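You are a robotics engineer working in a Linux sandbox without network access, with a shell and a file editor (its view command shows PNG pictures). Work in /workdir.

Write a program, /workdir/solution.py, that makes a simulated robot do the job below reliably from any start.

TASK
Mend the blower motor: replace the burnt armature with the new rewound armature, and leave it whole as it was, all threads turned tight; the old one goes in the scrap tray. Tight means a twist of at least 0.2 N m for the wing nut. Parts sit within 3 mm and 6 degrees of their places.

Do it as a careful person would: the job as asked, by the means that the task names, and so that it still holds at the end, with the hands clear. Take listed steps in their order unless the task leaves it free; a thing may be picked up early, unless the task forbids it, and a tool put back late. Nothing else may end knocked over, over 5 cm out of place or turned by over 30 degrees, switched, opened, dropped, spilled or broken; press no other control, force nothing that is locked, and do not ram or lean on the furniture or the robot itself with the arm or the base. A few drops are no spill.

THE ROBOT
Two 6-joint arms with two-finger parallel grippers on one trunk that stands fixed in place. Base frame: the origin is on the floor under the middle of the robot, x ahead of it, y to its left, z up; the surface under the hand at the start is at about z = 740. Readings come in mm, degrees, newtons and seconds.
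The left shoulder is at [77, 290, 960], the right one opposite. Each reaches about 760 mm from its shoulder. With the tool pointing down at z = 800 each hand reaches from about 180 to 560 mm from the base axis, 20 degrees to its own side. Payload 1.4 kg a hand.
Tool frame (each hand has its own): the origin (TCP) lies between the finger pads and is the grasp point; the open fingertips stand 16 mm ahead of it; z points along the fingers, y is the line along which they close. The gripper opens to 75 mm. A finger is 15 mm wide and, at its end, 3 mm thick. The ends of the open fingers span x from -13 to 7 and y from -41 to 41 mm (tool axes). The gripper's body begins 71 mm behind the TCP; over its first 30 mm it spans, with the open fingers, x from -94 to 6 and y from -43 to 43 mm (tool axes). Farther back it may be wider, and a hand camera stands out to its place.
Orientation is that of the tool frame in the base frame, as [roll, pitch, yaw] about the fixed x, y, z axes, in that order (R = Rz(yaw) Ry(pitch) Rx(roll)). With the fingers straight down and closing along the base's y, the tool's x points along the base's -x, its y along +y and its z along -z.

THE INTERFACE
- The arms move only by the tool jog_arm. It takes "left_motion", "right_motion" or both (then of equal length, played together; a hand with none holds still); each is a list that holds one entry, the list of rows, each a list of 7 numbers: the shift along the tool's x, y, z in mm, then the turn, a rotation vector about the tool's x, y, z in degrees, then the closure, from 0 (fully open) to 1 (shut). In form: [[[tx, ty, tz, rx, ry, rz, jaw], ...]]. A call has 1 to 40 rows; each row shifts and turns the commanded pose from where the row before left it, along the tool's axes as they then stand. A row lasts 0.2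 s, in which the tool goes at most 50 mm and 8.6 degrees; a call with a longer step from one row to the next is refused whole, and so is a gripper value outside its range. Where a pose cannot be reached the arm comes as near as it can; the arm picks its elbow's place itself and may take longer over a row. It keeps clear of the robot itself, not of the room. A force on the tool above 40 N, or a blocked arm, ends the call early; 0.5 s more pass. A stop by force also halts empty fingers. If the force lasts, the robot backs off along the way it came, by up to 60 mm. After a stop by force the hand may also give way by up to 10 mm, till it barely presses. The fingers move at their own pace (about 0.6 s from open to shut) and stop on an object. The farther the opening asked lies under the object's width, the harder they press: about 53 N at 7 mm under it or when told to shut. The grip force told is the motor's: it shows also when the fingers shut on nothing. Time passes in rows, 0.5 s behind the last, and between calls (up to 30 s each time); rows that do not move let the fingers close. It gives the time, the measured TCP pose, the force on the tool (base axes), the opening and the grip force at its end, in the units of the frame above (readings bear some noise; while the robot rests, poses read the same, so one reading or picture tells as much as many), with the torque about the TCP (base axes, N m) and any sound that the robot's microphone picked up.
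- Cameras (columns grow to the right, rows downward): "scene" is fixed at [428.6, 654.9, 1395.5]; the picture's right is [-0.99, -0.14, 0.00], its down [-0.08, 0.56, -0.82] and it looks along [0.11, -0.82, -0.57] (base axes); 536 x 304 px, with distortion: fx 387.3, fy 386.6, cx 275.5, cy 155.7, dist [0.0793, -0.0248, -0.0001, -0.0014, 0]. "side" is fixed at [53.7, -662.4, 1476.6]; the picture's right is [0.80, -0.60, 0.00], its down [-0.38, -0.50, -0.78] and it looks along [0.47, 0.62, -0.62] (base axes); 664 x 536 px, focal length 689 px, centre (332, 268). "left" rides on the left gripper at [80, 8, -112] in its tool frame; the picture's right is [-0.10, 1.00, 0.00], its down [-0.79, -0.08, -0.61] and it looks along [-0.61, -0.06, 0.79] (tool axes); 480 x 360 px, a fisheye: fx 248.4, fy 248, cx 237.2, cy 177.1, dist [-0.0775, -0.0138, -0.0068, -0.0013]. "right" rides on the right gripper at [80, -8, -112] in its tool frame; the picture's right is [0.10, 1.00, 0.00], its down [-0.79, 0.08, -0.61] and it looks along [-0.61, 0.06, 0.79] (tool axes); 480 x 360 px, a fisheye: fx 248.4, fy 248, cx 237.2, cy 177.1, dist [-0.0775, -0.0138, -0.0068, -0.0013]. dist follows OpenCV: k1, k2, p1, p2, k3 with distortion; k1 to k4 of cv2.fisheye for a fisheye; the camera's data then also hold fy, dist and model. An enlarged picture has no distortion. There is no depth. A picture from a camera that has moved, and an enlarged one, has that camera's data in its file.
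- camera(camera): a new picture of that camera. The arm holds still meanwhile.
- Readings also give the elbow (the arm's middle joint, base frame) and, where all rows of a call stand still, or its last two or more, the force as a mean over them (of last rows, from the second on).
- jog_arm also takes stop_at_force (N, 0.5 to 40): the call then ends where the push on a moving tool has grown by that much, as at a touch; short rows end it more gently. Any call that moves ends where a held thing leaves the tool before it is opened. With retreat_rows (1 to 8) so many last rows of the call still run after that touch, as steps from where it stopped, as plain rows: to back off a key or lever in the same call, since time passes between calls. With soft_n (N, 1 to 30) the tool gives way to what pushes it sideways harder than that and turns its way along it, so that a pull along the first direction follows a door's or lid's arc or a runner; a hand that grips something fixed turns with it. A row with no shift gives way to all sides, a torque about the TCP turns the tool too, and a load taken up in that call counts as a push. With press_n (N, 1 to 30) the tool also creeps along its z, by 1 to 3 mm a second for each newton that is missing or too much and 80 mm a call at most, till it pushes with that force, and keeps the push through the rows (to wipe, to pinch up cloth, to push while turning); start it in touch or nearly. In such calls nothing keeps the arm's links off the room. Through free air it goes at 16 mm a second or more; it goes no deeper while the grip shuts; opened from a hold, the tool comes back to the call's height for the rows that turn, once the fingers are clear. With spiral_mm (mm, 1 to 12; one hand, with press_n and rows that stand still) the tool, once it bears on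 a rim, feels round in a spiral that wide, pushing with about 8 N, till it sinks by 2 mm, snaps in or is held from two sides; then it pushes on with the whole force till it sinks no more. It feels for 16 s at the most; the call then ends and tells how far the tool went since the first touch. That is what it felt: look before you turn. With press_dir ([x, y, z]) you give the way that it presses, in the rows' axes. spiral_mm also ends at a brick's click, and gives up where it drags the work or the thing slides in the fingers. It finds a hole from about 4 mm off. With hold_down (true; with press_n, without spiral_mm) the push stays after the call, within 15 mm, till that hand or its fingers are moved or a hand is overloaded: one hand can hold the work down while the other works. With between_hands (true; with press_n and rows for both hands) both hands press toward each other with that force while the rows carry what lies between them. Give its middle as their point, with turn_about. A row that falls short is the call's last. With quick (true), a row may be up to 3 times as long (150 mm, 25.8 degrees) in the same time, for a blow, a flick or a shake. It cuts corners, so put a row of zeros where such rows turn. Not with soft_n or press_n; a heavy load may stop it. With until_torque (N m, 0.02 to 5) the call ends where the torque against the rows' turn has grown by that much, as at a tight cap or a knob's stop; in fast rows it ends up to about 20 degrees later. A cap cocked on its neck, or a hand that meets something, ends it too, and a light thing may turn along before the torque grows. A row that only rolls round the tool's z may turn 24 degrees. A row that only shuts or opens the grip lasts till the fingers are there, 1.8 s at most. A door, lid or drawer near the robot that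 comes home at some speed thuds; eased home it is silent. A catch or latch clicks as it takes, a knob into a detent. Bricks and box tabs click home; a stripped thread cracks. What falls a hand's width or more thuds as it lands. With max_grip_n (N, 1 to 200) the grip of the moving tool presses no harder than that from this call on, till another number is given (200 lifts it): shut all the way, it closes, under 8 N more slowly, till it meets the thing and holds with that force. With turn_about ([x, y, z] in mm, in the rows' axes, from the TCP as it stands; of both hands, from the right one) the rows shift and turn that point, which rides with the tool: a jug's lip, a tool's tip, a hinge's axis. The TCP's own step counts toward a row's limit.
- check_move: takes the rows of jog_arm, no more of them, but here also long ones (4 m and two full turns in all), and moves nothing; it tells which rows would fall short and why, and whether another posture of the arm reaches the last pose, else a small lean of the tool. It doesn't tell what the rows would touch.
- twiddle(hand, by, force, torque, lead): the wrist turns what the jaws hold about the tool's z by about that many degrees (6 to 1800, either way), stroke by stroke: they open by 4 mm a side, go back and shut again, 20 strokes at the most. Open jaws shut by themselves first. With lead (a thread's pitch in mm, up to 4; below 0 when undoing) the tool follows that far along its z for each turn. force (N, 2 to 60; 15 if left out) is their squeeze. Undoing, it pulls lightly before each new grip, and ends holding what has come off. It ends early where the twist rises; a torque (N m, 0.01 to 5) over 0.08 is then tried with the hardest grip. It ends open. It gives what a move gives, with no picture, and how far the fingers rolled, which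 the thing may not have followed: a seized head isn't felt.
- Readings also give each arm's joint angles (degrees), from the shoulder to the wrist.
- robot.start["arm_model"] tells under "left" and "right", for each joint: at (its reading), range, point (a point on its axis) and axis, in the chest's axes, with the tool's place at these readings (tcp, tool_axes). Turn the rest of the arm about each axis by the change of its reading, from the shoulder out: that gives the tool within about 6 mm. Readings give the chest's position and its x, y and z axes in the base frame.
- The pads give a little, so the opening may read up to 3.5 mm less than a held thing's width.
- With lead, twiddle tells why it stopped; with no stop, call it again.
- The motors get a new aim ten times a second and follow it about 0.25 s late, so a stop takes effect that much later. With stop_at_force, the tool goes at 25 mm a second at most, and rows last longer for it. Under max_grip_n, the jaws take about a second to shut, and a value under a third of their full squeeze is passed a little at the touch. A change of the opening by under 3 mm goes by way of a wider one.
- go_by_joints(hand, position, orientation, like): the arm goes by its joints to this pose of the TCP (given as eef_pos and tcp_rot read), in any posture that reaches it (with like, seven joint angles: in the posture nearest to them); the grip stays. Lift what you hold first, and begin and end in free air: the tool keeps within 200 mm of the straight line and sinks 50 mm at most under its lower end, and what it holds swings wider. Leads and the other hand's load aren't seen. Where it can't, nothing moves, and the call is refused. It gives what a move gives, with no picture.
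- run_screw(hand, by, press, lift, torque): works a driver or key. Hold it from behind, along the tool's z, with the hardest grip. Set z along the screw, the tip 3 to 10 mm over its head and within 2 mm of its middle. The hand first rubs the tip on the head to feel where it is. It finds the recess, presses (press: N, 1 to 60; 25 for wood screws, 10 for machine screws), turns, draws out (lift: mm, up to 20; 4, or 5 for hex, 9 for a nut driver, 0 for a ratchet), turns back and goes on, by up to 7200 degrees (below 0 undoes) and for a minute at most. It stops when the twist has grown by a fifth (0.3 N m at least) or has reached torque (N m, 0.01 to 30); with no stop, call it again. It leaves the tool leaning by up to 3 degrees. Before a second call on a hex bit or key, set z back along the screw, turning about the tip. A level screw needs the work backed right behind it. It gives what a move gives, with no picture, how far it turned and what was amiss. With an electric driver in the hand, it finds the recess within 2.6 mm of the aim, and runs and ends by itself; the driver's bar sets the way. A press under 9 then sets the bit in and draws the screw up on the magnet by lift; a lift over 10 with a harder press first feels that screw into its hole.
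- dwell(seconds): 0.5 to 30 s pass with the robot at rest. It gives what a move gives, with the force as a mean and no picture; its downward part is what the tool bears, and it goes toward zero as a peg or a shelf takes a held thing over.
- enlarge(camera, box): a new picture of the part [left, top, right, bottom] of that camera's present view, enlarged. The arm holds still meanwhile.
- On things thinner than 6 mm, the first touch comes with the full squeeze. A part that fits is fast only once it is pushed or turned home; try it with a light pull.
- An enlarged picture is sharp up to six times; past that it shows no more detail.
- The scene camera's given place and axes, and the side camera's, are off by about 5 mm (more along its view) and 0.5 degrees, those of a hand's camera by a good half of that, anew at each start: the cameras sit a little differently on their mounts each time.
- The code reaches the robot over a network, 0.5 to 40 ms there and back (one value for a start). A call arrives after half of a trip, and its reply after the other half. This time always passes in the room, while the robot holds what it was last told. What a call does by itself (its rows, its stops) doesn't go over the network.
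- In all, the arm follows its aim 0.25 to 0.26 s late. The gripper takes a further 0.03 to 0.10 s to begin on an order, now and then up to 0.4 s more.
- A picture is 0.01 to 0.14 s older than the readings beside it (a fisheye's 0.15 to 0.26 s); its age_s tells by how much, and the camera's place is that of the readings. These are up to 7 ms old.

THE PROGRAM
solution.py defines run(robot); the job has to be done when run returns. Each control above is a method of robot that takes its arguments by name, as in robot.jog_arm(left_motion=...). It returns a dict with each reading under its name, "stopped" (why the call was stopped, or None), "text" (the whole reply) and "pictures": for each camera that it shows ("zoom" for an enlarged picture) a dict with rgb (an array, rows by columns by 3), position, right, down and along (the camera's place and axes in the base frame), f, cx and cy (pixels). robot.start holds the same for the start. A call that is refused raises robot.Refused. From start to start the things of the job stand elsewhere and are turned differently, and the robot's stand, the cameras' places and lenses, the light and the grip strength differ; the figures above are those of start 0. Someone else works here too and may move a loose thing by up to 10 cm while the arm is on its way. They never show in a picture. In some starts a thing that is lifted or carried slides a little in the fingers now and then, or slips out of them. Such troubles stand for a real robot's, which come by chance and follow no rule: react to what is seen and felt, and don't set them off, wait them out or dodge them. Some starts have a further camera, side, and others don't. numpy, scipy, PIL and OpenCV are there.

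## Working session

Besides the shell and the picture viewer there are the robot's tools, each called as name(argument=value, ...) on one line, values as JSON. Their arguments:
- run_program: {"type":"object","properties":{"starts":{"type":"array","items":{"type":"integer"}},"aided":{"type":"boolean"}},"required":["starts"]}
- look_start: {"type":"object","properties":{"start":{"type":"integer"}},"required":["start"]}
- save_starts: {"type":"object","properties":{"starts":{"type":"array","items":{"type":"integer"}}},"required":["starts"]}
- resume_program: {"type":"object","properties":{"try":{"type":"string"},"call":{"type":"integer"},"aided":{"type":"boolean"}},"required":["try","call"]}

Start 0 reads:
t: 0.0
left_eef_pos: [300.6, 141.5, 1012.0]
left_tcp_rot: [-179.7, -0.2, 179.8]
left_force: [0.1, 0.9, -1.3]
left_ft_torque: [-0.01, 0.0, 0.02]
left_opening: 75.0
left_grasp_force: 0.0
left_joint angles: [29.0, 12.3, 0.0, 83.6, 84.1, 89.6, 28.8]
left_elbow: [126.9, 263.1, 1218.0]
right_eef_pos: [255.8, -95.2, 1011.8]
right_tcp_rot: [-179.9, 0.0, -179.7]
right_force: [-1.1, 0.6, 0.1]
right_ft_torque: [0.03, -0.02, -0.04]
right_opening: 75.0
right_grasp_force: 0.0
right_joint angles: [40.6, 9.9, 0.0, 86.6, 83.6, 90.1, 40.3]
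right_elbow: [110.1, -257.1, 1220.1]
chest position: [-0.1, 0.0, 960.0]
chest axes: [[1.0, 0.0004, 0.0], [-0.0004, 1.0, 0.0], [0.0, 0.0, 1.0]]
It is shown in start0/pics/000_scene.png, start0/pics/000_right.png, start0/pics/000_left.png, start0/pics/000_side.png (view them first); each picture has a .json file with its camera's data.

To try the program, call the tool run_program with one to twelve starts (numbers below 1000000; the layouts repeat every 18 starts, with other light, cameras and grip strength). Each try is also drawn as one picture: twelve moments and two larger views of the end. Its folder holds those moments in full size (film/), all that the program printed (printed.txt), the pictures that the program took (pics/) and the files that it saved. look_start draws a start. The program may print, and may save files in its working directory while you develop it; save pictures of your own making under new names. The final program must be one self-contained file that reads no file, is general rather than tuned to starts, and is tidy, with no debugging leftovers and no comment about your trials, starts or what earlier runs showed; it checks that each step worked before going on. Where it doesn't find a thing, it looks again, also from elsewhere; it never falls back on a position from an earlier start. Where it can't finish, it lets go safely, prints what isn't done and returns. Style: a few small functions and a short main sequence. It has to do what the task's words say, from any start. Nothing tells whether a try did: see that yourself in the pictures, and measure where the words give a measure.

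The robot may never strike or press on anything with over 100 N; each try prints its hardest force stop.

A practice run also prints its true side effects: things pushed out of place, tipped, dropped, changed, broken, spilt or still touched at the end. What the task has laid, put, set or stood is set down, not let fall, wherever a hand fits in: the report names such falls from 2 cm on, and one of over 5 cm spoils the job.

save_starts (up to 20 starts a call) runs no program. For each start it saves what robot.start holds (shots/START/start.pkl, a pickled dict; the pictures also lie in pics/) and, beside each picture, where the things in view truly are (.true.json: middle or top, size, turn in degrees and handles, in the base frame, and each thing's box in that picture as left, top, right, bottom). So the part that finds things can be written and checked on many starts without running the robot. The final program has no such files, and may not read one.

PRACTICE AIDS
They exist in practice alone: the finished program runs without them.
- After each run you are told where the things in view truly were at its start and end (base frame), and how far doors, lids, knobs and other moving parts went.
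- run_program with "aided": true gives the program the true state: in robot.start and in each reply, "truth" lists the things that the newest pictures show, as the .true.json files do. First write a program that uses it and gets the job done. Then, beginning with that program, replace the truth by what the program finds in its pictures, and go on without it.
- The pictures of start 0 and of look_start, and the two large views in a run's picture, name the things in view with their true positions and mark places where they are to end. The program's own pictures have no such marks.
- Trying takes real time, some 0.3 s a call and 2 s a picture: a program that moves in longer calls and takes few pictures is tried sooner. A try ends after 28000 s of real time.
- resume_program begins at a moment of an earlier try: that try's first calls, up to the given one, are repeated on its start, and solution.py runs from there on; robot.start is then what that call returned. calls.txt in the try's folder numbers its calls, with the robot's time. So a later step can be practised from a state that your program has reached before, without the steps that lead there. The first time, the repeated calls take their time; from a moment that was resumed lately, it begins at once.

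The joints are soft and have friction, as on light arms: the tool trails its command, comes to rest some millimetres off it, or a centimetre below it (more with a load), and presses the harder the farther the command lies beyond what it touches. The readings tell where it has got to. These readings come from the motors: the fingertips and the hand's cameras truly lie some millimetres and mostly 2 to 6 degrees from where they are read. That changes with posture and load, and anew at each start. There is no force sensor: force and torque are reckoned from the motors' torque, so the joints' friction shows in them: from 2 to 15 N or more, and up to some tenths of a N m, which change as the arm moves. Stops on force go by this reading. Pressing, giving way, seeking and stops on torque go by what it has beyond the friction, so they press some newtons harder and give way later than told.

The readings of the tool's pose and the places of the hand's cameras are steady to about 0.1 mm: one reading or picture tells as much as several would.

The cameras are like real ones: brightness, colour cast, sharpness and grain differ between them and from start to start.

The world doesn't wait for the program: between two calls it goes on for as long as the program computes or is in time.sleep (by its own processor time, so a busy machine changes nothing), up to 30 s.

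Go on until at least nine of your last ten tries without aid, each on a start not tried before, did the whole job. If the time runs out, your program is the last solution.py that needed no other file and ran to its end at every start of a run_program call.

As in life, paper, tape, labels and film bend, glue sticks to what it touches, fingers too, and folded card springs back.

```bash
cd /workdir && ls -laR . | head -50 && for f in start0/pics/*.json; do echo $f; cat $f; echo; done; nproc; free -g; python3 -V
```

```text
.:
total 16
drwxr-xr-x  4 agent agent 4096 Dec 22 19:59 .
drwxr-xr-x 22 root  root  4096 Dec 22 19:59 ..
drwxr-xr-x  2 agent agent 4096 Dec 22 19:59 pics
drwxr-xr-x  3 agent agent 4096 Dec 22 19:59 start0

./pics:
total 8
drwxr-xr-x 2 agent agent 4096 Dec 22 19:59 .
drwxr-xr-x 4 agent agent 4096 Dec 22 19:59 ..

./start0:
total 12
drwxr-xr-x 3 agent agent 4096 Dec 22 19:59 .
drwxr-xr-x 4 agent agent 4096 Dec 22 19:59 ..
drwxr-xr-x 2 agent agent 4096 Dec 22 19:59 pics

./start0/pics:
total 1252
drwxr-xr-x 2 agent agent   4096 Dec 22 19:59 .
drwxr-xr-x 3 agent agent   4096 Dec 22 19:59 ..
-rw-r--r-- 1 agent agent    275 Jan  1  1970 000_left.json
-rw-r--r-- 1 agent agent 197213 Jan  1  1970 000_left.png
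-rw-r--r-- 1 agent agent    275 Jan  1  1970 000_right.json
-rw-r--r-- 1 agent agent 265150 Jan  1  1970 000_right.png
-rw-r--r-- 1 agent agent    277 Jan  1  1970 000_scene.json
-rw-r--r-- 1 agent agent 247049 Jan  1  1970 000_scene.png
-rw-r--r-- 1 agent agent    193 Jan  1  1970 000_side.json
-rw-r--r-- 1 agent agent 536600 Jan  1  1970 000_side.png
start0/pics/000_left.json
{"position": [221.0, 152.3, 1123.7], "right": [0.1007, 0.9949, -0.005], "down": [0.7894, -0.0769, 0.6091], "along": [0.6057, -0.0653, -0.793], "f": 248.4, "cx": 237.2, "cy": 177.1, "fy": 248.0, "dist": [-0.0775, -0.0138, -0.0068, -0.0013], "model": "fisheye", "age_s": 0.223}
start0/pics/000_right.json
{"position": [175.0, -103.1, 1124.5], "right": [-0.1033, 0.9946, -0.0016], "down": [0.7865, 0.0826, 0.612], "along": [0.6089, 0.062, -0.7908], "f": 248.4, "cx": 237.2, "cy": 177.1, "fy": 248.0, "dist": [-0.0775, -0.0138, -0.0068, -0.0013], "model": "fisheye", "age_s": 0.228}
start0/pics/000_scene.json
{"position": [428.6, 654.9, 1395.5], "right": [-0.9906, -0.1369, 0.0], "down": [-0.0776, 0.5611, -0.8241], "along": [0.1128, -0.8163, -0.5665], "f": 387.3, "cx": 275.5, "cy": 155.7, "fy": 386.6, "dist": [0.0793, -0.0248, -0.0001, -0.0014, 0], "model": "radial", "age_s": 0.043}
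start0/pics/000_side.json
{"position": [53.7, -662.4, 1476.6], "right": [0.7977, -0.603, 0.0], "down": [-0.3767, -0.4983, -0.7809], "along": [0.4709, 0.623, -0.6246], "f": 688.7, "cx": 332.0, "cy": 268.0, "age_s": 0.03}
2
               total        used        free      shared  buff/cache   available
Mem:               3           0           3           0           0           3
Swap:              0           0           0
Python 3.13.15
```

View /workdir/start0/pics/000_scene.png

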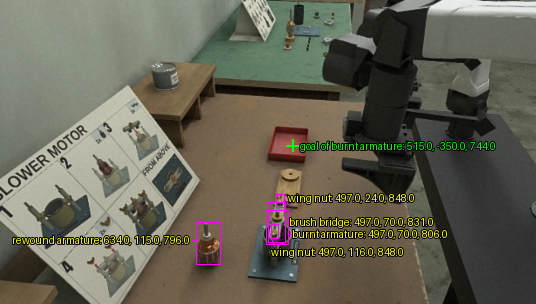

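View /workdir/start0/pics/000_right.png

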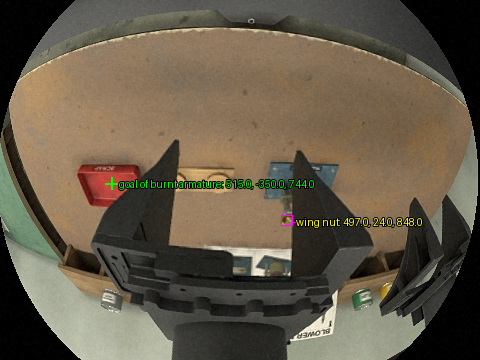

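View /workdir/start0/pics/000_left.png

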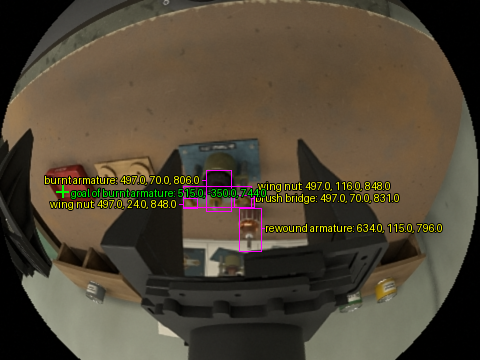

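View /workdir/start0/pics/000_side.png

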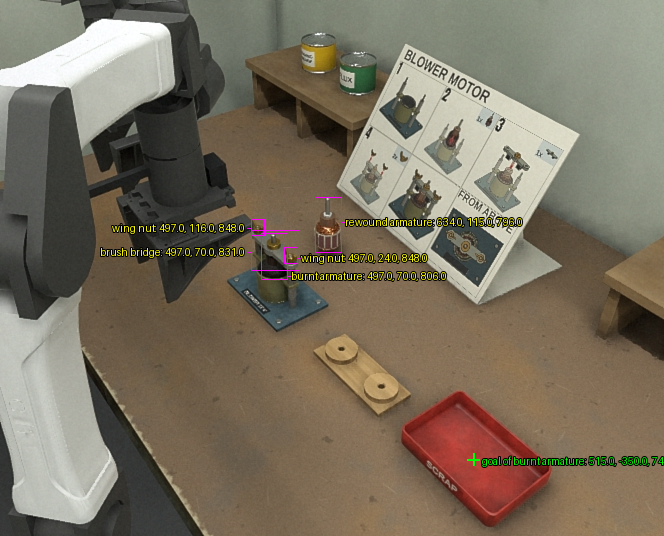

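save_starts(starts=[0,1,2,3,4,5,6,7,8,9,10,11,12,13,14,15,16,17])

```text
shots/0: start.pkl, pics/000_scene.true.json, pics/000_right.true.json, pics/000_left.true.json, pics/000_side.true.json
shots/1: start.pkl, pics/000_scene.true.json, pics/000_right.true.json, pics/000_left.true.json, pics/000_side.true.json
shots/2: start.pkl, pics/000_scene.true.json, pics/000_right.true.json, pics/000_left.true.json, pics/000_side.true.json
shots/3: start.pkl, pics/000_scene.true.json, pics/000_right.true.json, pics/000_left.true.json, pics/000_side.true.json
shots/4: start.pkl, pics/000_scene.true.json, pics/000_right.true.json, pics/000_left.true.json, pics/000_side.true.json
shots/5: start.pkl, pics/000_scene.true.json, pics/000_right.true.json, pics/000_left.true.json, pics/000_side.true.json
shots/6: start.pkl, pics/000_scene.true.json, pics/000_right.true.json, pics/000_left.true.json, pics/000_side.true.json
shots/7: start.pkl, pics/000_scene.true.json, pics/000_right.true.json, pics/000_left.true.json, pics/000_side.true.json
shots/8: start.pkl, pics/000_scene.true.json, pics/000_right.true.json, pics/000_left.true.json, pics/000_side.true.json
shots/9: start.pkl, pics/000_scene.true.json, pics/000_right.true.json, pics/000_left.true.json, pics/000_side.true.json
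shots/10: start.pkl, pics/000_scene.true.json, pics/000_right.true.json, pics/000_left.true.json, pics/000_side.true.json
shots/11: start.pkl, pics/000_scene.true.json, pics/000_right.true.json, pics/000_left.true.json, pics/000_side.true.json
shots/12: start.pkl, pics/000_scene.true.json, pics/000_right.true.json, pics/000_left.true.json, pics/000_side.true.json
shots/13: start.pkl, pics/000_scene.true.json, pics/000_right.true.json, pics/000_left.true.json, pics/000_side.true.json
shots/14: start.pkl, pics/000_scene.true.json, pics/000_right.true.json, pics/000_left.true.json, pics/000_side.true.json
shots/15: start.pkl, pics/000_scene.true.json, pics/000_right.true.json, pics/000_left.true.json, pics/000_side.true.json
shots/16: start.pkl, pics/000_scene.true.json, pics/000_right.true.json, pics/000_left.true.json, pics/000_side.true.json
shots/17: start.pkl, pics/000_scene.true.json, pics/000_right.true.json, pics/000_left.true.json, pics/000_side.true.json
```

```bash
cd /workdir && ls shots/0 shots/0/pics && cat shots/0/pics/000_side.true.json; python3 -c "
import pickle
d=pickle.load(open('shots/0/start.pkl','rb'))
for k,v in d.items():
    if k=='pictures':
        for c,p in v.items():
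            print(c,{a:(b.shape if a=='rgb' else b) for a,b in p.items()})
    else: print(k,repr(v))
"
```

```text
shots/0:
pics
start.pkl

shots/0/pics:
000_left.json
000_left.png
000_left.true.json
000_right.json
000_right.png
000_right.true.json
000_scene.json
000_scene.png
000_scene.true.json
000_side.json
000_side.png
000_side.true.json
{"time_s": 0.0, "things": [{"name": "rewound armature", "centre": [634.0, 115.0, 796.0], "size": [45.0, 45.0, 112.0], "yaw": 174.0, "tilt": 0, "foot_top_z": [740.0, 852.0], "box": [315, 197, 341, 252]}, {"name": "brush bridge", "centre": [497.0, 70.0, 831.0], "size": [114.0, 29.0, 32.0], "yaw": -90.0, "tilt": 0, "foot_top_z": [815.0, 847.0], "box": [251, 230, 299, 270]}, {"name": "wing nut", "centre": [497.0, 116.0, 848.0], "size": [32.0, 13.0, 18.0], "yaw": -90.0, "tilt": 0, "foot_top_z": [839.0, 857.0], "box": [251, 219, 264, 235]}, {"name": "wing nut", "centre": [497.0, 24.0, 848.0], "size": [32.0, 13.0, 18.0], "yaw": -90.0, "tilt": 0, "foot_top_z": [839.0, 857.0], "box": [284, 247, 297, 263]}, {"name": "burnt armature", "centre": [497.0, 70.0, 806.0], "size": [45.0, 45.0, 112.0], "yaw": -90.0, "tilt": 0, "foot_top_z": [750.0, 862.0], "box": [261, 233, 287, 279]}, {"name": "scrap", "top": [515.0, -350.0, 744.0], "size": [154.0, 104.0], "yaw": -90.0}]}stopped None
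text 't: 0.0\nleft_eef_pos: [300.6, 141.5, 1012.0]\nleft_tcp_rot: [-179.7, -0.2, 179.8]\nleft_force: [0.1, 0.9, -1.3]\nleft_ft_torque: [-0.01, 0.0, 0.02]\nleft_opening: 75.0\nleft_grasp_force: 0.0\nleft_joint angles: [29.0, 12.3, 0.0, 83.6, 84.1, 89.6, 28.8]\nleft_elbow: [126.9, 263.1, 1218.0]\nright_eef_pos: [255.8, -95.2, 1011.8]\nright_tcp_rot: [-179.9, 0.0, -179.7]\nright_force: [-1.1, 0.6, 0.1]\nright_ft_torque: [0.03, -0.02, -0.04]\nright_opening: 75.0\nright_grasp_force: 0.0\nright_joint angles: [40.6, 9.9, 0.0, 86.6, 83.6, 90.1, 40.3]\nright_elbow: [110.1, -257.1, 1220.1]\nchest position: [-0.1, 0.0, 960.0]\nchest axes: [[1.0, 0.0004, 0.0], [-0.0004, 1.0, 0.0], [0.0, 0.0, 1.0]]'
t 0.0
left_eef_pos [300.6, 141.5, 1012.0]
left_tcp_rot [-179.7, -0.2, 179.8]
left_force [0.1, 0.9, -1.3]
left_ft_torque [-0.01, 0.0, 0.02]
left_opening 75.0
left_grasp_force 0.0
left_joint angles [29.0, 12.3, 0.0, 83.6, 84.1, 89.6, 28.8]
left_elbow [126.9, 263.1, 1218.0]
right_eef_pos [255.8, -95.2, 1011.8]
right_tcp_rot [-179.9, 0.0, -179.7]
right_force [-1.1, 0.6, 0.1]
right_ft_torque [0.03, -0.02, -0.04]
right_opening 75.0
right_grasp_force 0.0
right_joint angles [40.6, 9.9, 0.0, 86.6, 83.6, 90.1, 40.3]
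right_elbow [110.1, -257.1, 1220.1]
chest position [-0.1, 0.0, 960.0]
chest axes [[1.0, 0.0004, 0.0], [-0.0004, 1.0, 0.0], [0.0, 0.0, 1.0]]
scene {'position': array([ 428.6,  654.9, 1395.5]), 'right': array([-0.9906, -0.1369,  0.    ]), 'down': array([-0.0776,  0.5611, -0.8241]), 'along': array([ 0.1128, -0.8163, -0.5665]), 'f': 387.3, 'cx': 275.5, 'cy': 155.7, 'fy': 386.6, 'dist': array([ 0.0793, -0.0248, -0.0001, -0.0014,  0.    ]), 'model': 'radial', 'age_s': 0.043, 'rgb': (304, 536, 3)}
right {'position': array([ 175. , -103.1, 1124.5]), 'right': array([-0.1033,  0.9946, -0.0016]), 'down': array([0.7865, 0.0826, 0.612 ]), 'along': array([ 0.6089,  0.062 , -0.7908]), 'f': 248.4, 'cx': 237.2, 'cy': 177.1, 'fy': 248.0, 'dist': array([-0.0775, -0.0138, -0.0068, -0.0013]), 'model': 'fisheye', 'age_s': 0.228, 'rgb': (360, 480, 3)}
left {'position': array([ 221. ,  152.3, 1123.7]), 'right': array([ 0.1007,  0.9949, -0.005 ]), 'down': array([ 0.7894, -0.0769,  0.6091]), 'along': array([ 0.6057, -0.0653, -0.793 ]), 'f': 248.4, 'cx': 237.2, 'cy': 177.1, 'fy': 248.0, 'dist': array([-0.0775, -0.0138, -0.0068, -0.0013]), 'model': 'fisheye', 'age_s': 0.223, 'rgb': (360, 480, 3)}
side {'position': array([  53.7, -662.4, 1476.6]), 'right': array([ 0.7977, -0.603 ,  0.    ]), 'down': array([-0.3767, -0.4983, -0.7809]), 'along': array([ 0.4709,  0.623 , -0.6246]), 'f': 688.7, 'cx': 332.0, 'cy': 268.0, 'age_s': 0.03, 'rgb': (536, 664, 3)}
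arm_model {'left': {'at': [28.97, 12.31, 0.0, 83.64, 84.11, 89.62, 28.76], 'range': [[-148.0, 173.0], [-88.0, 118.0], [0.0, 0.0], [2.0, 175.0], [-88.0, 88.0], [2.0, 178.0], [-118.0, 118.0]], 'point': [[60.0, 300.0, -40.9], [77.5, 290.3, 0.0], [77.5, 290.3, 0.0], [126.7, 263.0, 257.9], [345.4, 142.0, 292.2], [379.9, 122.9, 218.2], [345.2, 141.9, 182.9]], 'axis': [[0.0, 0.0, -1.0], [0.4843, 0.8749, 0.0], [0.0, 0.0, 0.0], [0.4843, 0.8749, 0.0], [0.4843, 0.8749, 0.0], [0.8749, -0.4843, -0.001], [0.0041, 0.0053, 1.0]], 'slides': [False, False, False, False, False, False, False], 'tcp': [300.6, 141.3, 52.1], 'tool_axes': [[-1.0, 0.0036, 0.0041], [0.0036, 1.0, -0.0054], [-0.0041, -0.0053, -1.0]]}, 'right': {'at': [40.6, 9.9, 0.0, 86.58, 83.58, 90.1, 40.28], 'range': [[-148.0, 173.0], [-88.0, 118.0], [0.0, 0.0], [2.0, 175.0], [-88.0, 88.0], [2.0, 178.0], [-118.0, 118.0]], 'point': [[60.0, -300.0, -40.9], [75.2, -287.0, 0.0], [75.2, -287.0, 0.0], [109.6, -257.4, 260.1], [299.6, -94.6, 292.0], [329.6, -69.0, 218.0], [299.6, -94.7, 182.7]], 'axis': [[0.0, 0.0, 1.0], [-0.6507, 0.7593, 0.0], [0.0, 0.0, 0.0], [-0.6507, 0.7593, 0.0], [-0.6507, 0.7593, 0.0], [-0.7593, -0.6507, 0.0011], [0.0003, -0.002, -1.0]], 'slides': [False, False, False, False, False, False, False], 'tcp': [255.6, -95.3, 51.7], 'tool_axes': [[-1.0, -0.0055, -0.0003], [-0.0055, 1.0, -0.002], [0.0003, -0.002, -1.0]]}}
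```

```bash
cd /workdir && python3 -c "
import pickle,json,glob
for s in range(18):
    d=pickle.load(open(f'shots/{s}/start.pkl','rb'))
    print('== start',s, 'L',d['left_eef_pos'],'R',d['right_eef_pos'],d['chest position'],d['chest axes'][0],{c:(p['rgb'].shape[:2],list(p['position']),p['f']) for c,p in d['pictures'].items() if c in('scene','side')})
    seen={}
    for f in glob.glob(f'shots/{s}/pics/*.true.json'):
        for t in json.load(open(f))['things']:
            k=(t['name'],tuple(t.get('centre',t.get('top'))))
            seen[k]=t
    for k,t in sorted(seen.items()):
        print('   ',k,t['size'],t['yaw'],t.get('foot_top_z'))
" | sed 's/np.float64//g'
```

```text
== start 0 L [300.6, 141.5, 1012.0] R [255.8, -95.2, 1011.8] [-0.1, 0.0, 960.0] [1.0, 0.0004, 0.0] {'scene': ((304, 536), [(428.6), (654.9), (1395.5)], 387.3), 'side': ((536, 664), [(53.7), (-662.4), (1476.6)], 688.7)}
    ('brush bridge', (497.0, 70.0, 831.0)) [114.0, 29.0, 32.0] -90.0 [815.0, 847.0]
    ('burnt armature', (497.0, 70.0, 806.0)) [45.0, 45.0, 112.0] -90.0 [750.0, 862.0]
    ('rewound armature', (634.0, 115.0, 796.0)) [45.0, 45.0, 112.0] 174.0 [740.0, 852.0]
    ('scrap', (515.0, -350.0, 744.0)) [154.0, 104.0] -90.0 None
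    ('wing nut', (497.0, 24.0, 848.0)) [32.0, 13.0, 18.0] -90.0 [839.0, 857.0]
    ('wing nut', (497.0, 116.0, 848.0)) [32.0, 13.0, 18.0] -90.0 [839.0, 857.0]
== start 1 L [319.6, 233.5, 1012.1] R [397.6, -302.9, 884.6] [-0.1, 0.1, 960.0] [1.0, 0.0, 0.0] {'scene': ((304, 536), [(-399.9), (-837.7), (2005.7)], 409.2), 'side': ((536, 664), [(427.5), (915.9), (1740.7)], 736.3)}
    ('brush bridge', (547.0, 220.0, 831.0)) [114.0, 29.0, 32.0] -90.0 [815.0, 847.0]
    ('burnt armature', (547.0, 220.0, 806.0)) [45.0, 45.0, 112.0] -90.0 [750.0, 862.0]
    ('rewound armature', (447.0, 308.0, 796.0)) [45.0, 45.0, 112.0] -38.0 [740.0, 852.0]
    ('scrap', (565.0, -200.0, 744.0)) [154.0, 104.0] -90.0 None
    ('scrap tray', (565.0, -200.0, 755.0)) [160.0, 110.0, 30.0] -90.0 [740.0, 770.0]
    ('wing nut', (547.0, 174.0, 848.0)) [32.0, 13.0, 18.0] -90.0 [839.0, 857.0]
    ('wing nut', (547.0, 266.0, 848.0)) [32.0, 13.0, 18.0] -90.0 [839.0, 857.0]
== start 2 L [293.9, 155.4, 1012.5] R [261.5, -83.7, 1012.8] [-0.0, -0.0, 960.0] [1.0, 0.0004, 0.0] {'scene': ((304, 536), [(-1.0), (-881.7), (1733.7)], 409.2), 'side': ((536, 664), [(288.0), (545.1), (1506.1)], 645.5)}
    ('brush bridge', (497.0, 70.0, 831.0)) [114.0, 29.0, 32.0] -90.0 [815.0, 847.0]
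    ('burnt armature', (497.0, 70.0, 806.0)) [45.0, 45.0, 112.0] -90.0 [750.0, 862.0]
    ('rewound armature', (583.0, 224.0, 796.0)) [45.0, 45.0, 112.0] 44.0 [740.0, 852.0]
    ('scrap', (515.0, -350.0, 744.0)) [154.0, 104.0] -90.0 None
    ('scrap tray', (515.0, -350.0, 755.0)) [160.0, 110.0, 30.0] -90.0 [740.0, 770.0]
    ('wing nut', (497.0, 24.0, 848.0)) [32.0, 13.0, 18.0] -90.0 [839.0, 857.0]
    ('wing nut', (497.0, 116.0, 848.0)) [32.0, 13.0, 18.0] -90.0 [839.0, 857.0]
== start 3 L [311.6, 244.6, 1011.7] R [266.5, -52.0, 1012.7] [-0.1, 0.0, 960.1] [1.0, 0.0, 0.0] {'scene': ((304, 536), [(314.7), (-680.6), (1422.3)], 304.2), 'side': ((536, 664), [(607.3), (814.1), (1707.8)], 736.3)}
    ('brush bridge', (447.0, 170.0, 831.0)) [114.0, 29.0, 32.0] -90.0 [815.0, 847.0]
    ('burnt armature', (447.0, 170.0, 806.0)) [45.0, 45.0, 112.0] -90.0 [750.0, 862.0]
    ('rewound armature', (549.0, 120.0, 796.0)) [45.0, 45.0, 112.0] 142.0 [740.0, 852.0]
    ('scrap', (465.0, -250.0, 744.0)) [154.0, 104.0] -90.0 None
    ('scrap tray', (465.0, -250.0, 755.0)) [160.0, 110.0, 30.0] -90.0 [740.0, 770.0]
    ('wing nut', (447.0, 124.0, 848.0)) [32.0, 13.0, 18.0] -90.0 [839.0, 857.0]
    ('wing nut', (447.0, 216.0, 848.0)) [32.0, 13.0, 18.0] -90.0 [839.0, 857.0]
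== start 4 L [307.9, 130.1, 1012.8] R [258.7, -83.3, 1012.4] [-0.1, -0.0, 960.0] [1.0, 0.0004, 0.0] {'scene': ((304, 536), [(-26.4), (-683.4), (1902.0)], 409.2), 'side': ((536, 664), [(252.2), (376.6), (1628.8)], 736.3)}
    ('brush bridge', (497.0, 70.0, 831.0)) [114.0, 29.0, 32.0] -90.0 [815.0, 847.0]
    ('burnt armature', (497.0, 70.0, 806.0)) [45.0, 45.0, 112.0] -90.0 [750.0, 862.0]
    ('rewound armature', (591.0, 6.0, 796.0)) [45.0, 45.0, 112.0] -89.0 [740.0, 852.0]
    ('scrap', (515.0, -350.0, 744.0)) [154.0, 104.0] -90.0 None
    ('wing nut', (497.0, 24.0, 848.0)) [32.0, 13.0, 18.0] -90.0 [839.0, 857.0]
    ('wing nut', (497.0, 116.0, 848.0)) [32.0, 13.0, 18.0] -90.0 [839.0, 857.0]
== start 5 L [322.6, 223.8, 1011.8] R [270.1, -34.0, 1013.1] [-0.0, 0.0, 960.1] [1.0, 0.0, 0.0] {'scene': ((304, 536), [(236.5), (839.4), (1842.0)], 409.2), 'side': ((536, 664), [(368.2), (-651.7), (1512.7)], 559.3)}
    ('brush bridge', (497.0, 170.0, 831.0)) [114.0, 29.0, 32.0] -90.0 [815.0, 847.0]
    ('burnt armature', (497.0, 170.0, 806.0)) [45.0, 45.0, 112.0] -90.0 [750.0, 862.0]
    ('leaflet', (721.0, 201.0, 873.0)) [420.0, 193.0, 265.0] -104.0 [740.0, 1005.0]
    ('rewound armature', (528.0, 308.0, 796.0)) [45.0, 45.0, 112.0] -10.0 [740.0, 852.0]
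    ('scrap', (515.0, -250.0, 744.0)) [154.0, 104.0] -90.0 None
    ('scrap tray', (515.0, -250.0, 755.0)) [160.0, 110.0, 30.0] -90.0 [740.0, 770.0]
    ('wing nut', (497.0, 124.0, 848.0)) [32.0, 13.0, 18.0] -90.0 [839.0, 857.0]
    ('wing nut', (497.0, 216.0, 848.0)) [32.0, 13.0, 18.0] -90.0 [839.0, 857.0]
== start 6 L [229.7, 496.0, 1010.9] R [261.2, -83.2, 1013.0] [-0.1, -0.0, 960.0] [1.0, 0.0004, 0.0] {'scene': ((304, 536), [(297.0), (817.5), (1502.3)], 409.2), 'side': ((536, 664), [(737.2), (-1008.6), (1555.6)], 736.3)}
    ('brush bridge', (497.0, 170.0, 831.0)) [114.0, 29.0, 32.0] -90.0 [815.0, 847.0]
    ('burnt armature', (497.0, 170.0, 806.0)) [45.0, 45.0, 112.0] -90.0 [750.0, 862.0]
    ('rewound armature', (515.0, 36.0, 796.0)) [45.0, 45.0, 112.0] -153.0 [740.0, 852.0]
    ('scrap', (515.0, -250.0, 744.0)) [154.0, 104.0] -90.0 None
    ('scrap tray', (515.0, -250.0, 755.0)) [160.0, 110.0, 30.0] -90.0 [740.0, 770.0]
    ('wing nut', (497.0, 124.0, 848.0)) [32.0, 13.0, 18.0] -90.0 [839.0, 857.0]
    ('wing nut', (497.0, 216.0, 848.0)) [32.0, 13.0, 18.0] -90.0 [839.0, 857.0]
== start 7 L [252.9, 470.6, 1010.4] R [258.7, -89.2, 1012.1] [0.1, 0.1, 960.2] [1.0, 0.0, 0.0] {'scene': ((304, 536), [(61.1), (593.6), (1610.7)], 307.8), 'side': ((536, 664), [(794.0), (590.2), (1610.7)], 610.0)}
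    ('brush bridge', (497.0, 120.0, 831.0)) [114.0, 29.0, 32.0] -90.0 [815.0, 847.0]
    ('burnt armature', (497.0, 120.0, 806.0)) [45.0, 45.0, 112.0] -90.0 [750.0, 862.0]
    ('rewound armature', (552.0, -124.0, 796.0)) [45.0, 45.0, 112.0] 157.0 [740.0, 852.0]
    ('scrap', (515.0, -300.0, 744.0)) [154.0, 104.0] -90.0 None
    ('scrap tray', (515.0, -300.0, 755.0)) [160.0, 110.0, 30.0] -90.0 [740.0, 770.0]
    ('wing nut', (497.0, 74.0, 848.0)) [32.0, 13.0, 18.0] -90.0 [839.0, 857.0]
    ('wing nut', (497.0, 166.0, 848.0)) [32.0, 13.0, 18.0] -90.0 [839.0, 857.0]
== start 8 L [328.9, 282.6, 1012.6] R [269.7, -36.6, 1012.5] [-0.1, -0.2, 960.1] [1.0, 0.0, 0.0] {'scene': ((304, 536), [(267.1), (-456.9), (1522.8)], 331.4), 'side': ((536, 664), [(53.1), (-941.1), (2054.1)], 736.3)}
    ('brush bridge', (497.0, 270.0, 831.0)) [114.0, 29.0, 32.0] -90.0 [815.0, 847.0]
    ('burnt armature', (497.0, 270.0, 806.0)) [45.0, 45.0, 112.0] -90.0 [750.0, 862.0]
    ('rewound armature', (619.0, 113.0, 796.0)) [45.0, 45.0, 112.0] -133.0 [740.0, 852.0]
    ('scrap', (515.0, -150.0, 744.0)) [154.0, 104.0] -90.0 None
    ('scrap tray', (515.0, -150.0, 755.0)) [160.0, 110.0, 30.0] -90.0 [740.0, 770.0]
    ('wing nut', (497.0, 224.0, 848.0)) [32.0, 13.0, 18.0] -90.0 [839.0, 857.0]
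    ('wing nut', (497.0, 316.0, 848.0)) [32.0, 13.0, 18.0] -90.0 [839.0, 857.0]
== start 9 L [289.8, 166.0, 1012.0] R [254.9, -100.2, 1012.1] [0.0, -0.0, 960.0] [1.0, 0.0004, 0.0] {'scene': ((304, 536), [(322.0), (-733.1), (1435.1)], 312.7), 'side': ((536, 664), [(-105.8), (-890.9), (2167.7)], 736.3)}
    ('brush bridge', (497.0, 120.0, 831.0)) [114.0, 29.0, 32.0] -90.0 [815.0, 847.0]
    ('burnt armature', (497.0, 120.0, 806.0)) [45.0, 45.0, 112.0] -90.0 [750.0, 862.0]
    ('rewound armature', (517.0, -97.0, 804.0)) [45.0, 45.0, 112.0] -147.0 [748.0, 860.0]
    ('scrap', (515.0, -300.0, 744.0)) [154.0, 104.0] -90.0 None
    ('scrap tray', (515.0, -300.0, 755.0)) [160.0, 110.0, 30.0] -90.0 [740.0, 770.0]
    ('wing nut', (497.0, 74.0, 848.0)) [32.0, 13.0, 18.0] -90.0 [839.0, 857.0]
    ('wing nut', (497.0, 166.0, 848.0)) [32.0, 13.0, 18.0] -90.0 [839.0, 857.0]
== start 10 L [321.0, 321.7, 1008.3] R [270.8, -24.7, 1012.7] [-0.2, 0.1, 960.1] [1.0, 0.0, 0.0] {'scene': ((304, 536), [(354.9), (-601.3), (1562.3)], 329.0), 'side': ((536, 664), [(25.9), (-28.5), (2102.2)], 736.3)}
    ('brush bridge', (497.0, 220.0, 831.0)) [114.0, 29.0, 32.0] -90.0 [815.0, 847.0]
    ('burnt armature', (497.0, 220.0, 806.0)) [45.0, 45.0, 112.0] -90.0 [750.0, 862.0]
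    ('rewound armature', (425.0, 126.0, 796.0)) [45.0, 45.0, 112.0] -35.0 [740.0, 852.0]
    ('scrap', (515.0, -200.0, 744.0)) [154.0, 104.0] -90.0 None
    ('scrap tray', (515.0, -200.0, 755.0)) [160.0, 110.0, 30.0] -90.0 [740.0, 770.0]
    ('wing nut', (497.0, 174.0, 848.0)) [32.0, 13.0, 18.0] -90.0 [839.0, 857.0]
    ('wing nut', (497.0, 266.0, 848.0)) [32.0, 13.0, 18.0] -90.0 [839.0, 857.0]
== start 11 L [311.2, 319.1, 1012.9] R [397.4, -302.1, 884.4] [-0.1, 0.2, 959.9] [1.0, 0.0, 0.0] {'scene': ((304, 536), [(-33.9), (-820.9), (2227.8)], 409.2), 'side': ((536, 664), [(553.3), (736.2), (1414.7)], 607.8)}
    ('brush bridge', (447.0, 270.0, 831.0)) [114.0, 29.0, 32.0] -90.0 [815.0, 847.0]
    ('burnt armature', (447.0, 270.0, 806.0)) [45.0, 45.0, 112.0] -90.0 [750.0, 862.0]
    ('rewound armature', (582.0, 69.0, 796.0)) [45.0, 45.0, 112.0] 36.0 [740.0, 852.0]
    ('scrap', (465.0, -150.0, 744.0)) [154.0, 104.0] -90.0 None
    ('scrap tray', (465.0, -150.0, 755.0)) [160.0, 110.0, 30.0] -90.0 [740.0, 770.0]
    ('wing nut', (447.0, 224.0, 848.0)) [32.0, 13.0, 18.0] -90.0 [839.0, 857.0]
    ('wing nut', (447.0, 316.0, 848.0)) [32.0, 13.0, 18.0] -90.0 [839.0, 857.0]
== start 12 L [295.6, 263.3, 1012.1] R [396.8, -302.8, 884.6] [0.0, -0.1, 960.0] [1.0, 0.0, 0.0] {'scene': ((304, 536), [(246.1), (823.0), (1809.6)], 409.2), 'side': ((536, 664), [(-362.4), (-753.6), (2091.2)], 736.3)}
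    ('brush bridge', (497.0, 220.0, 831.0)) [114.0, 29.0, 32.0] -90.0 [815.0, 847.0]
    ('burnt armature', (497.0, 220.0, 806.0)) [45.0, 45.0, 112.0] -90.0 [750.0, 862.0]
    ('rewound armature', (602.0, 147.0, 796.0)) [45.0, 45.0, 112.0] 112.0 [740.0, 852.0]
    ('scrap', (515.0, -200.0, 744.0)) [154.0, 104.0] -90.0 None
    ('scrap tray', (515.0, -200.0, 755.0)) [160.0, 110.0, 30.0] -90.0 [740.0, 770.0]
    ('wing nut', (497.0, 174.0, 848.0)) [32.0, 13.0, 18.0] -90.0 [839.0, 857.0]
    ('wing nut', (497.0, 266.0, 848.0)) [32.0, 13.0, 18.0] -90.0 [839.0, 857.0]
== start 13 L [331.0, 288.6, 1012.2] R [271.0, -23.1, 1011.8] [0.1, -0.1, 960.1] [1.0, 0.0, 0.0] {'scene': ((304, 536), [(229.7), (-580.7), (1449.0)], 325.2), 'side': ((536, 664), [(6.5), (-1126.3), (1912.7)], 736.3)}
    ('brush bridge', (497.0, 220.0, 831.0)) [114.0, 29.0, 32.0] -90.0 [815.0, 847.0]
    ('burnt armature', (497.0, 220.0, 806.0)) [45.0, 45.0, 112.0] -90.0 [750.0, 862.0]
    ('rewound armature', (484.0, 92.0, 796.0)) [45.0, 45.0, 112.0] -54.0 [740.0, 852.0]
    ('scrap', (515.0, -200.0, 744.0)) [154.0, 104.0] -90.0 None
    ('scrap tray', (515.0, -200.0, 755.0)) [160.0, 110.0, 30.0] -90.0 [740.0, 770.0]
    ('wing nut', (497.0, 174.0, 848.0)) [32.0, 13.0, 18.0] -90.0 [839.0, 857.0]
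    ('wing nut', (497.0, 266.0, 848.0)) [32.0, 13.0, 18.0] -90.0 [839.0, 857.0]
== start 14 L [240.3, 485.8, 1010.8] R [261.0, -74.1, 1012.2] [0.1, 0.2, 960.3] [1.0, 0.0004, 0.0] {'scene': ((304, 536), [(16.4), (472.8), (1693.2)], 276.9), 'side': ((536, 664), [(4.7), (-967.3), (1617.2)], 736.3)}
    ('brush bridge', (497.0, 120.0, 831.0)) [114.0, 29.0, 32.0] -90.0 [815.0, 847.0]
    ('burnt armature', (497.0, 120.0, 806.0)) [45.0, 45.0, 112.0] -90.0 [750.0, 862.0]
    ('rewound armature', (389.0, 115.0, 796.0)) [45.0, 45.0, 112.0] 137.0 [740.0, 852.0]
    ('scrap', (515.0, -300.0, 744.0)) [154.0, 104.0] -90.0 None
    ('scrap tray', (515.0, -300.0, 755.0)) [160.0, 110.0, 30.0] -90.0 [740.0, 770.0]
    ('wing nut', (497.0, 74.0, 848.0)) [32.0, 13.0, 18.0] -90.0 [839.0, 857.0]
    ('wing nut', (497.0, 166.0, 848.0)) [32.0, 13.0, 18.0] -90.0 [839.0, 857.0]
== start 15 L [290.9, 268.7, 1011.8] R [266.3, -51.3, 1012.4] [-0.0, 0.1, 960.0] [1.0, 0.0, 0.0] {'scene': ((304, 536), [(126.2), (784.6), (1412.6)], 409.2), 'side': ((536, 664), [(252.1), (-1128.3), (1584.6)], 736.3)}
    ('brush bridge', (447.0, 170.0, 831.0)) [114.0, 29.0, 32.0] -90.0 [815.0, 847.0]
    ('burnt armature', (447.0, 170.0, 806.0)) [45.0, 45.0, 112.0] -90.0 [750.0, 862.0]
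    ('rewound armature', (269.0, 179.0, 796.0)) [45.0, 45.0, 112.0] 8.0 [740.0, 852.0]
    ('scrap', (465.0, -250.0, 744.0)) [154.0, 104.0] -90.0 None
    ('scrap tray', (465.0, -250.0, 755.0)) [160.0, 110.0, 30.0] -90.0 [740.0, 770.0]
    ('wing nut', (447.0, 124.0, 848.0)) [32.0, 13.0, 18.0] -90.0 [839.0, 857.0]
    ('wing nut', (447.0, 216.0, 848.0)) [32.0, 13.0, 18.0] -90.0 [839.0, 857.0]
== start 16 L [274.0, 320.4, 1011.3] R [394.0, -298.6, 884.5] [0.1, -0.2, 959.9] [1.0, 0.0, 0.0] {'scene': ((304, 536), [(730.2), (553.9), (1514.7)], 324.3), 'side': ((536, 664), [(-653.2), (-1261.7), (2325.9)], 736.3)}
    ('brush bridge', (447.0, 270.0, 831.0)) [114.0, 29.0, 32.0] -90.0 [815.0, 847.0]
    ('burnt armature', (447.0, 270.0, 806.0)) [45.0, 45.0, 112.0] -90.0 [750.0, 862.0]
    ('leaflet', (640.0, 191.0, 873.0)) [420.0, 193.0, 265.0] -95.0 [740.0, 1005.0]
    ('rewound armature', (349.0, 164.0, 796.0)) [45.0, 45.0, 112.0] -117.0 [740.0, 852.0]
    ('scrap', (465.0, -150.0, 744.0)) [154.0, 104.0] -90.0 None
    ('scrap tray', (465.0, -150.0, 755.0)) [160.0, 110.0, 30.0] -90.0 [740.0, 770.0]
    ('wing nut', (447.0, 224.0, 848.0)) [32.0, 13.0, 18.0] -90.0 [839.0, 857.0]
    ('wing nut', (447.0, 316.0, 848.0)) [32.0, 13.0, 18.0] -90.0 [839.0, 857.0]
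== start 17 L [225.8, 498.8, 1011.2] R [266.6, -54.0, 1013.0] [-0.1, 0.0, 959.9] [1.0, 0.0, 0.0] {'scene': ((304, 536), [(72.3), (534.8), (1648.6)], 409.2), 'side': ((536, 664), [(162.6), (-546.8), (1552.6)], 664.9)}
    ('brush bridge', (497.0, 170.0, 831.0)) [114.0, 29.0, 32.0] -90.0 [815.0, 847.0]
    ('burnt armature', (497.0, 170.0, 806.0)) [45.0, 45.0, 112.0] -90.0 [750.0, 862.0]
    ('rewound armature', (605.0, 134.0, 796.0)) [45.0, 45.0, 112.0] 111.0 [740.0, 852.0]
    ('scrap', (515.0, -250.0, 744.0)) [154.0, 104.0] -90.0 None
    ('scrap tray', (515.0, -250.0, 755.0)) [160.0, 110.0, 30.0] -90.0 [740.0, 770.0]
    ('wing nut', (497.0, 124.0, 848.0)) [32.0, 13.0, 18.0] -90.0 [839.0, 857.0]
    ('wing nut', (497.0, 216.0, 848.0)) [32.0, 13.0, 18.0] -90.0 [839.0, 857.0]
```

```bash
cd /workdir && mkdir -p my && python3 -c "
import cv2,numpy as np
for cam in ['scene','side']:
  for part in range(2):
    ims=[]
    for s in range(part*9,part*9+9):
        im=cv2.imread(f'shots/{s}/pics/000_{cam}.png')
        h=400 if cam=='scene' else 520
        c=np.zeros((h,660,3),np.uint8)
        k=min(660/im.shape[1],h/im.shape[0])
        im=cv2.resize(im,None,fx=k,fy=k,interpolation=cv2.INTER_AREA)
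        c[:im.shape[0],:im.shape[1]]=im[:h,:660]
        cv2.putText(c,str(s),(5,25),0,1,(0,255,255),2)
        ims.append(c)
    cv2.imwrite(f'my/{cam}_{part}.png',np.vstack([np.hstack(ims[i*3:i*3+3]) for i in range(3)]))
"
```

```text
(no output)
```

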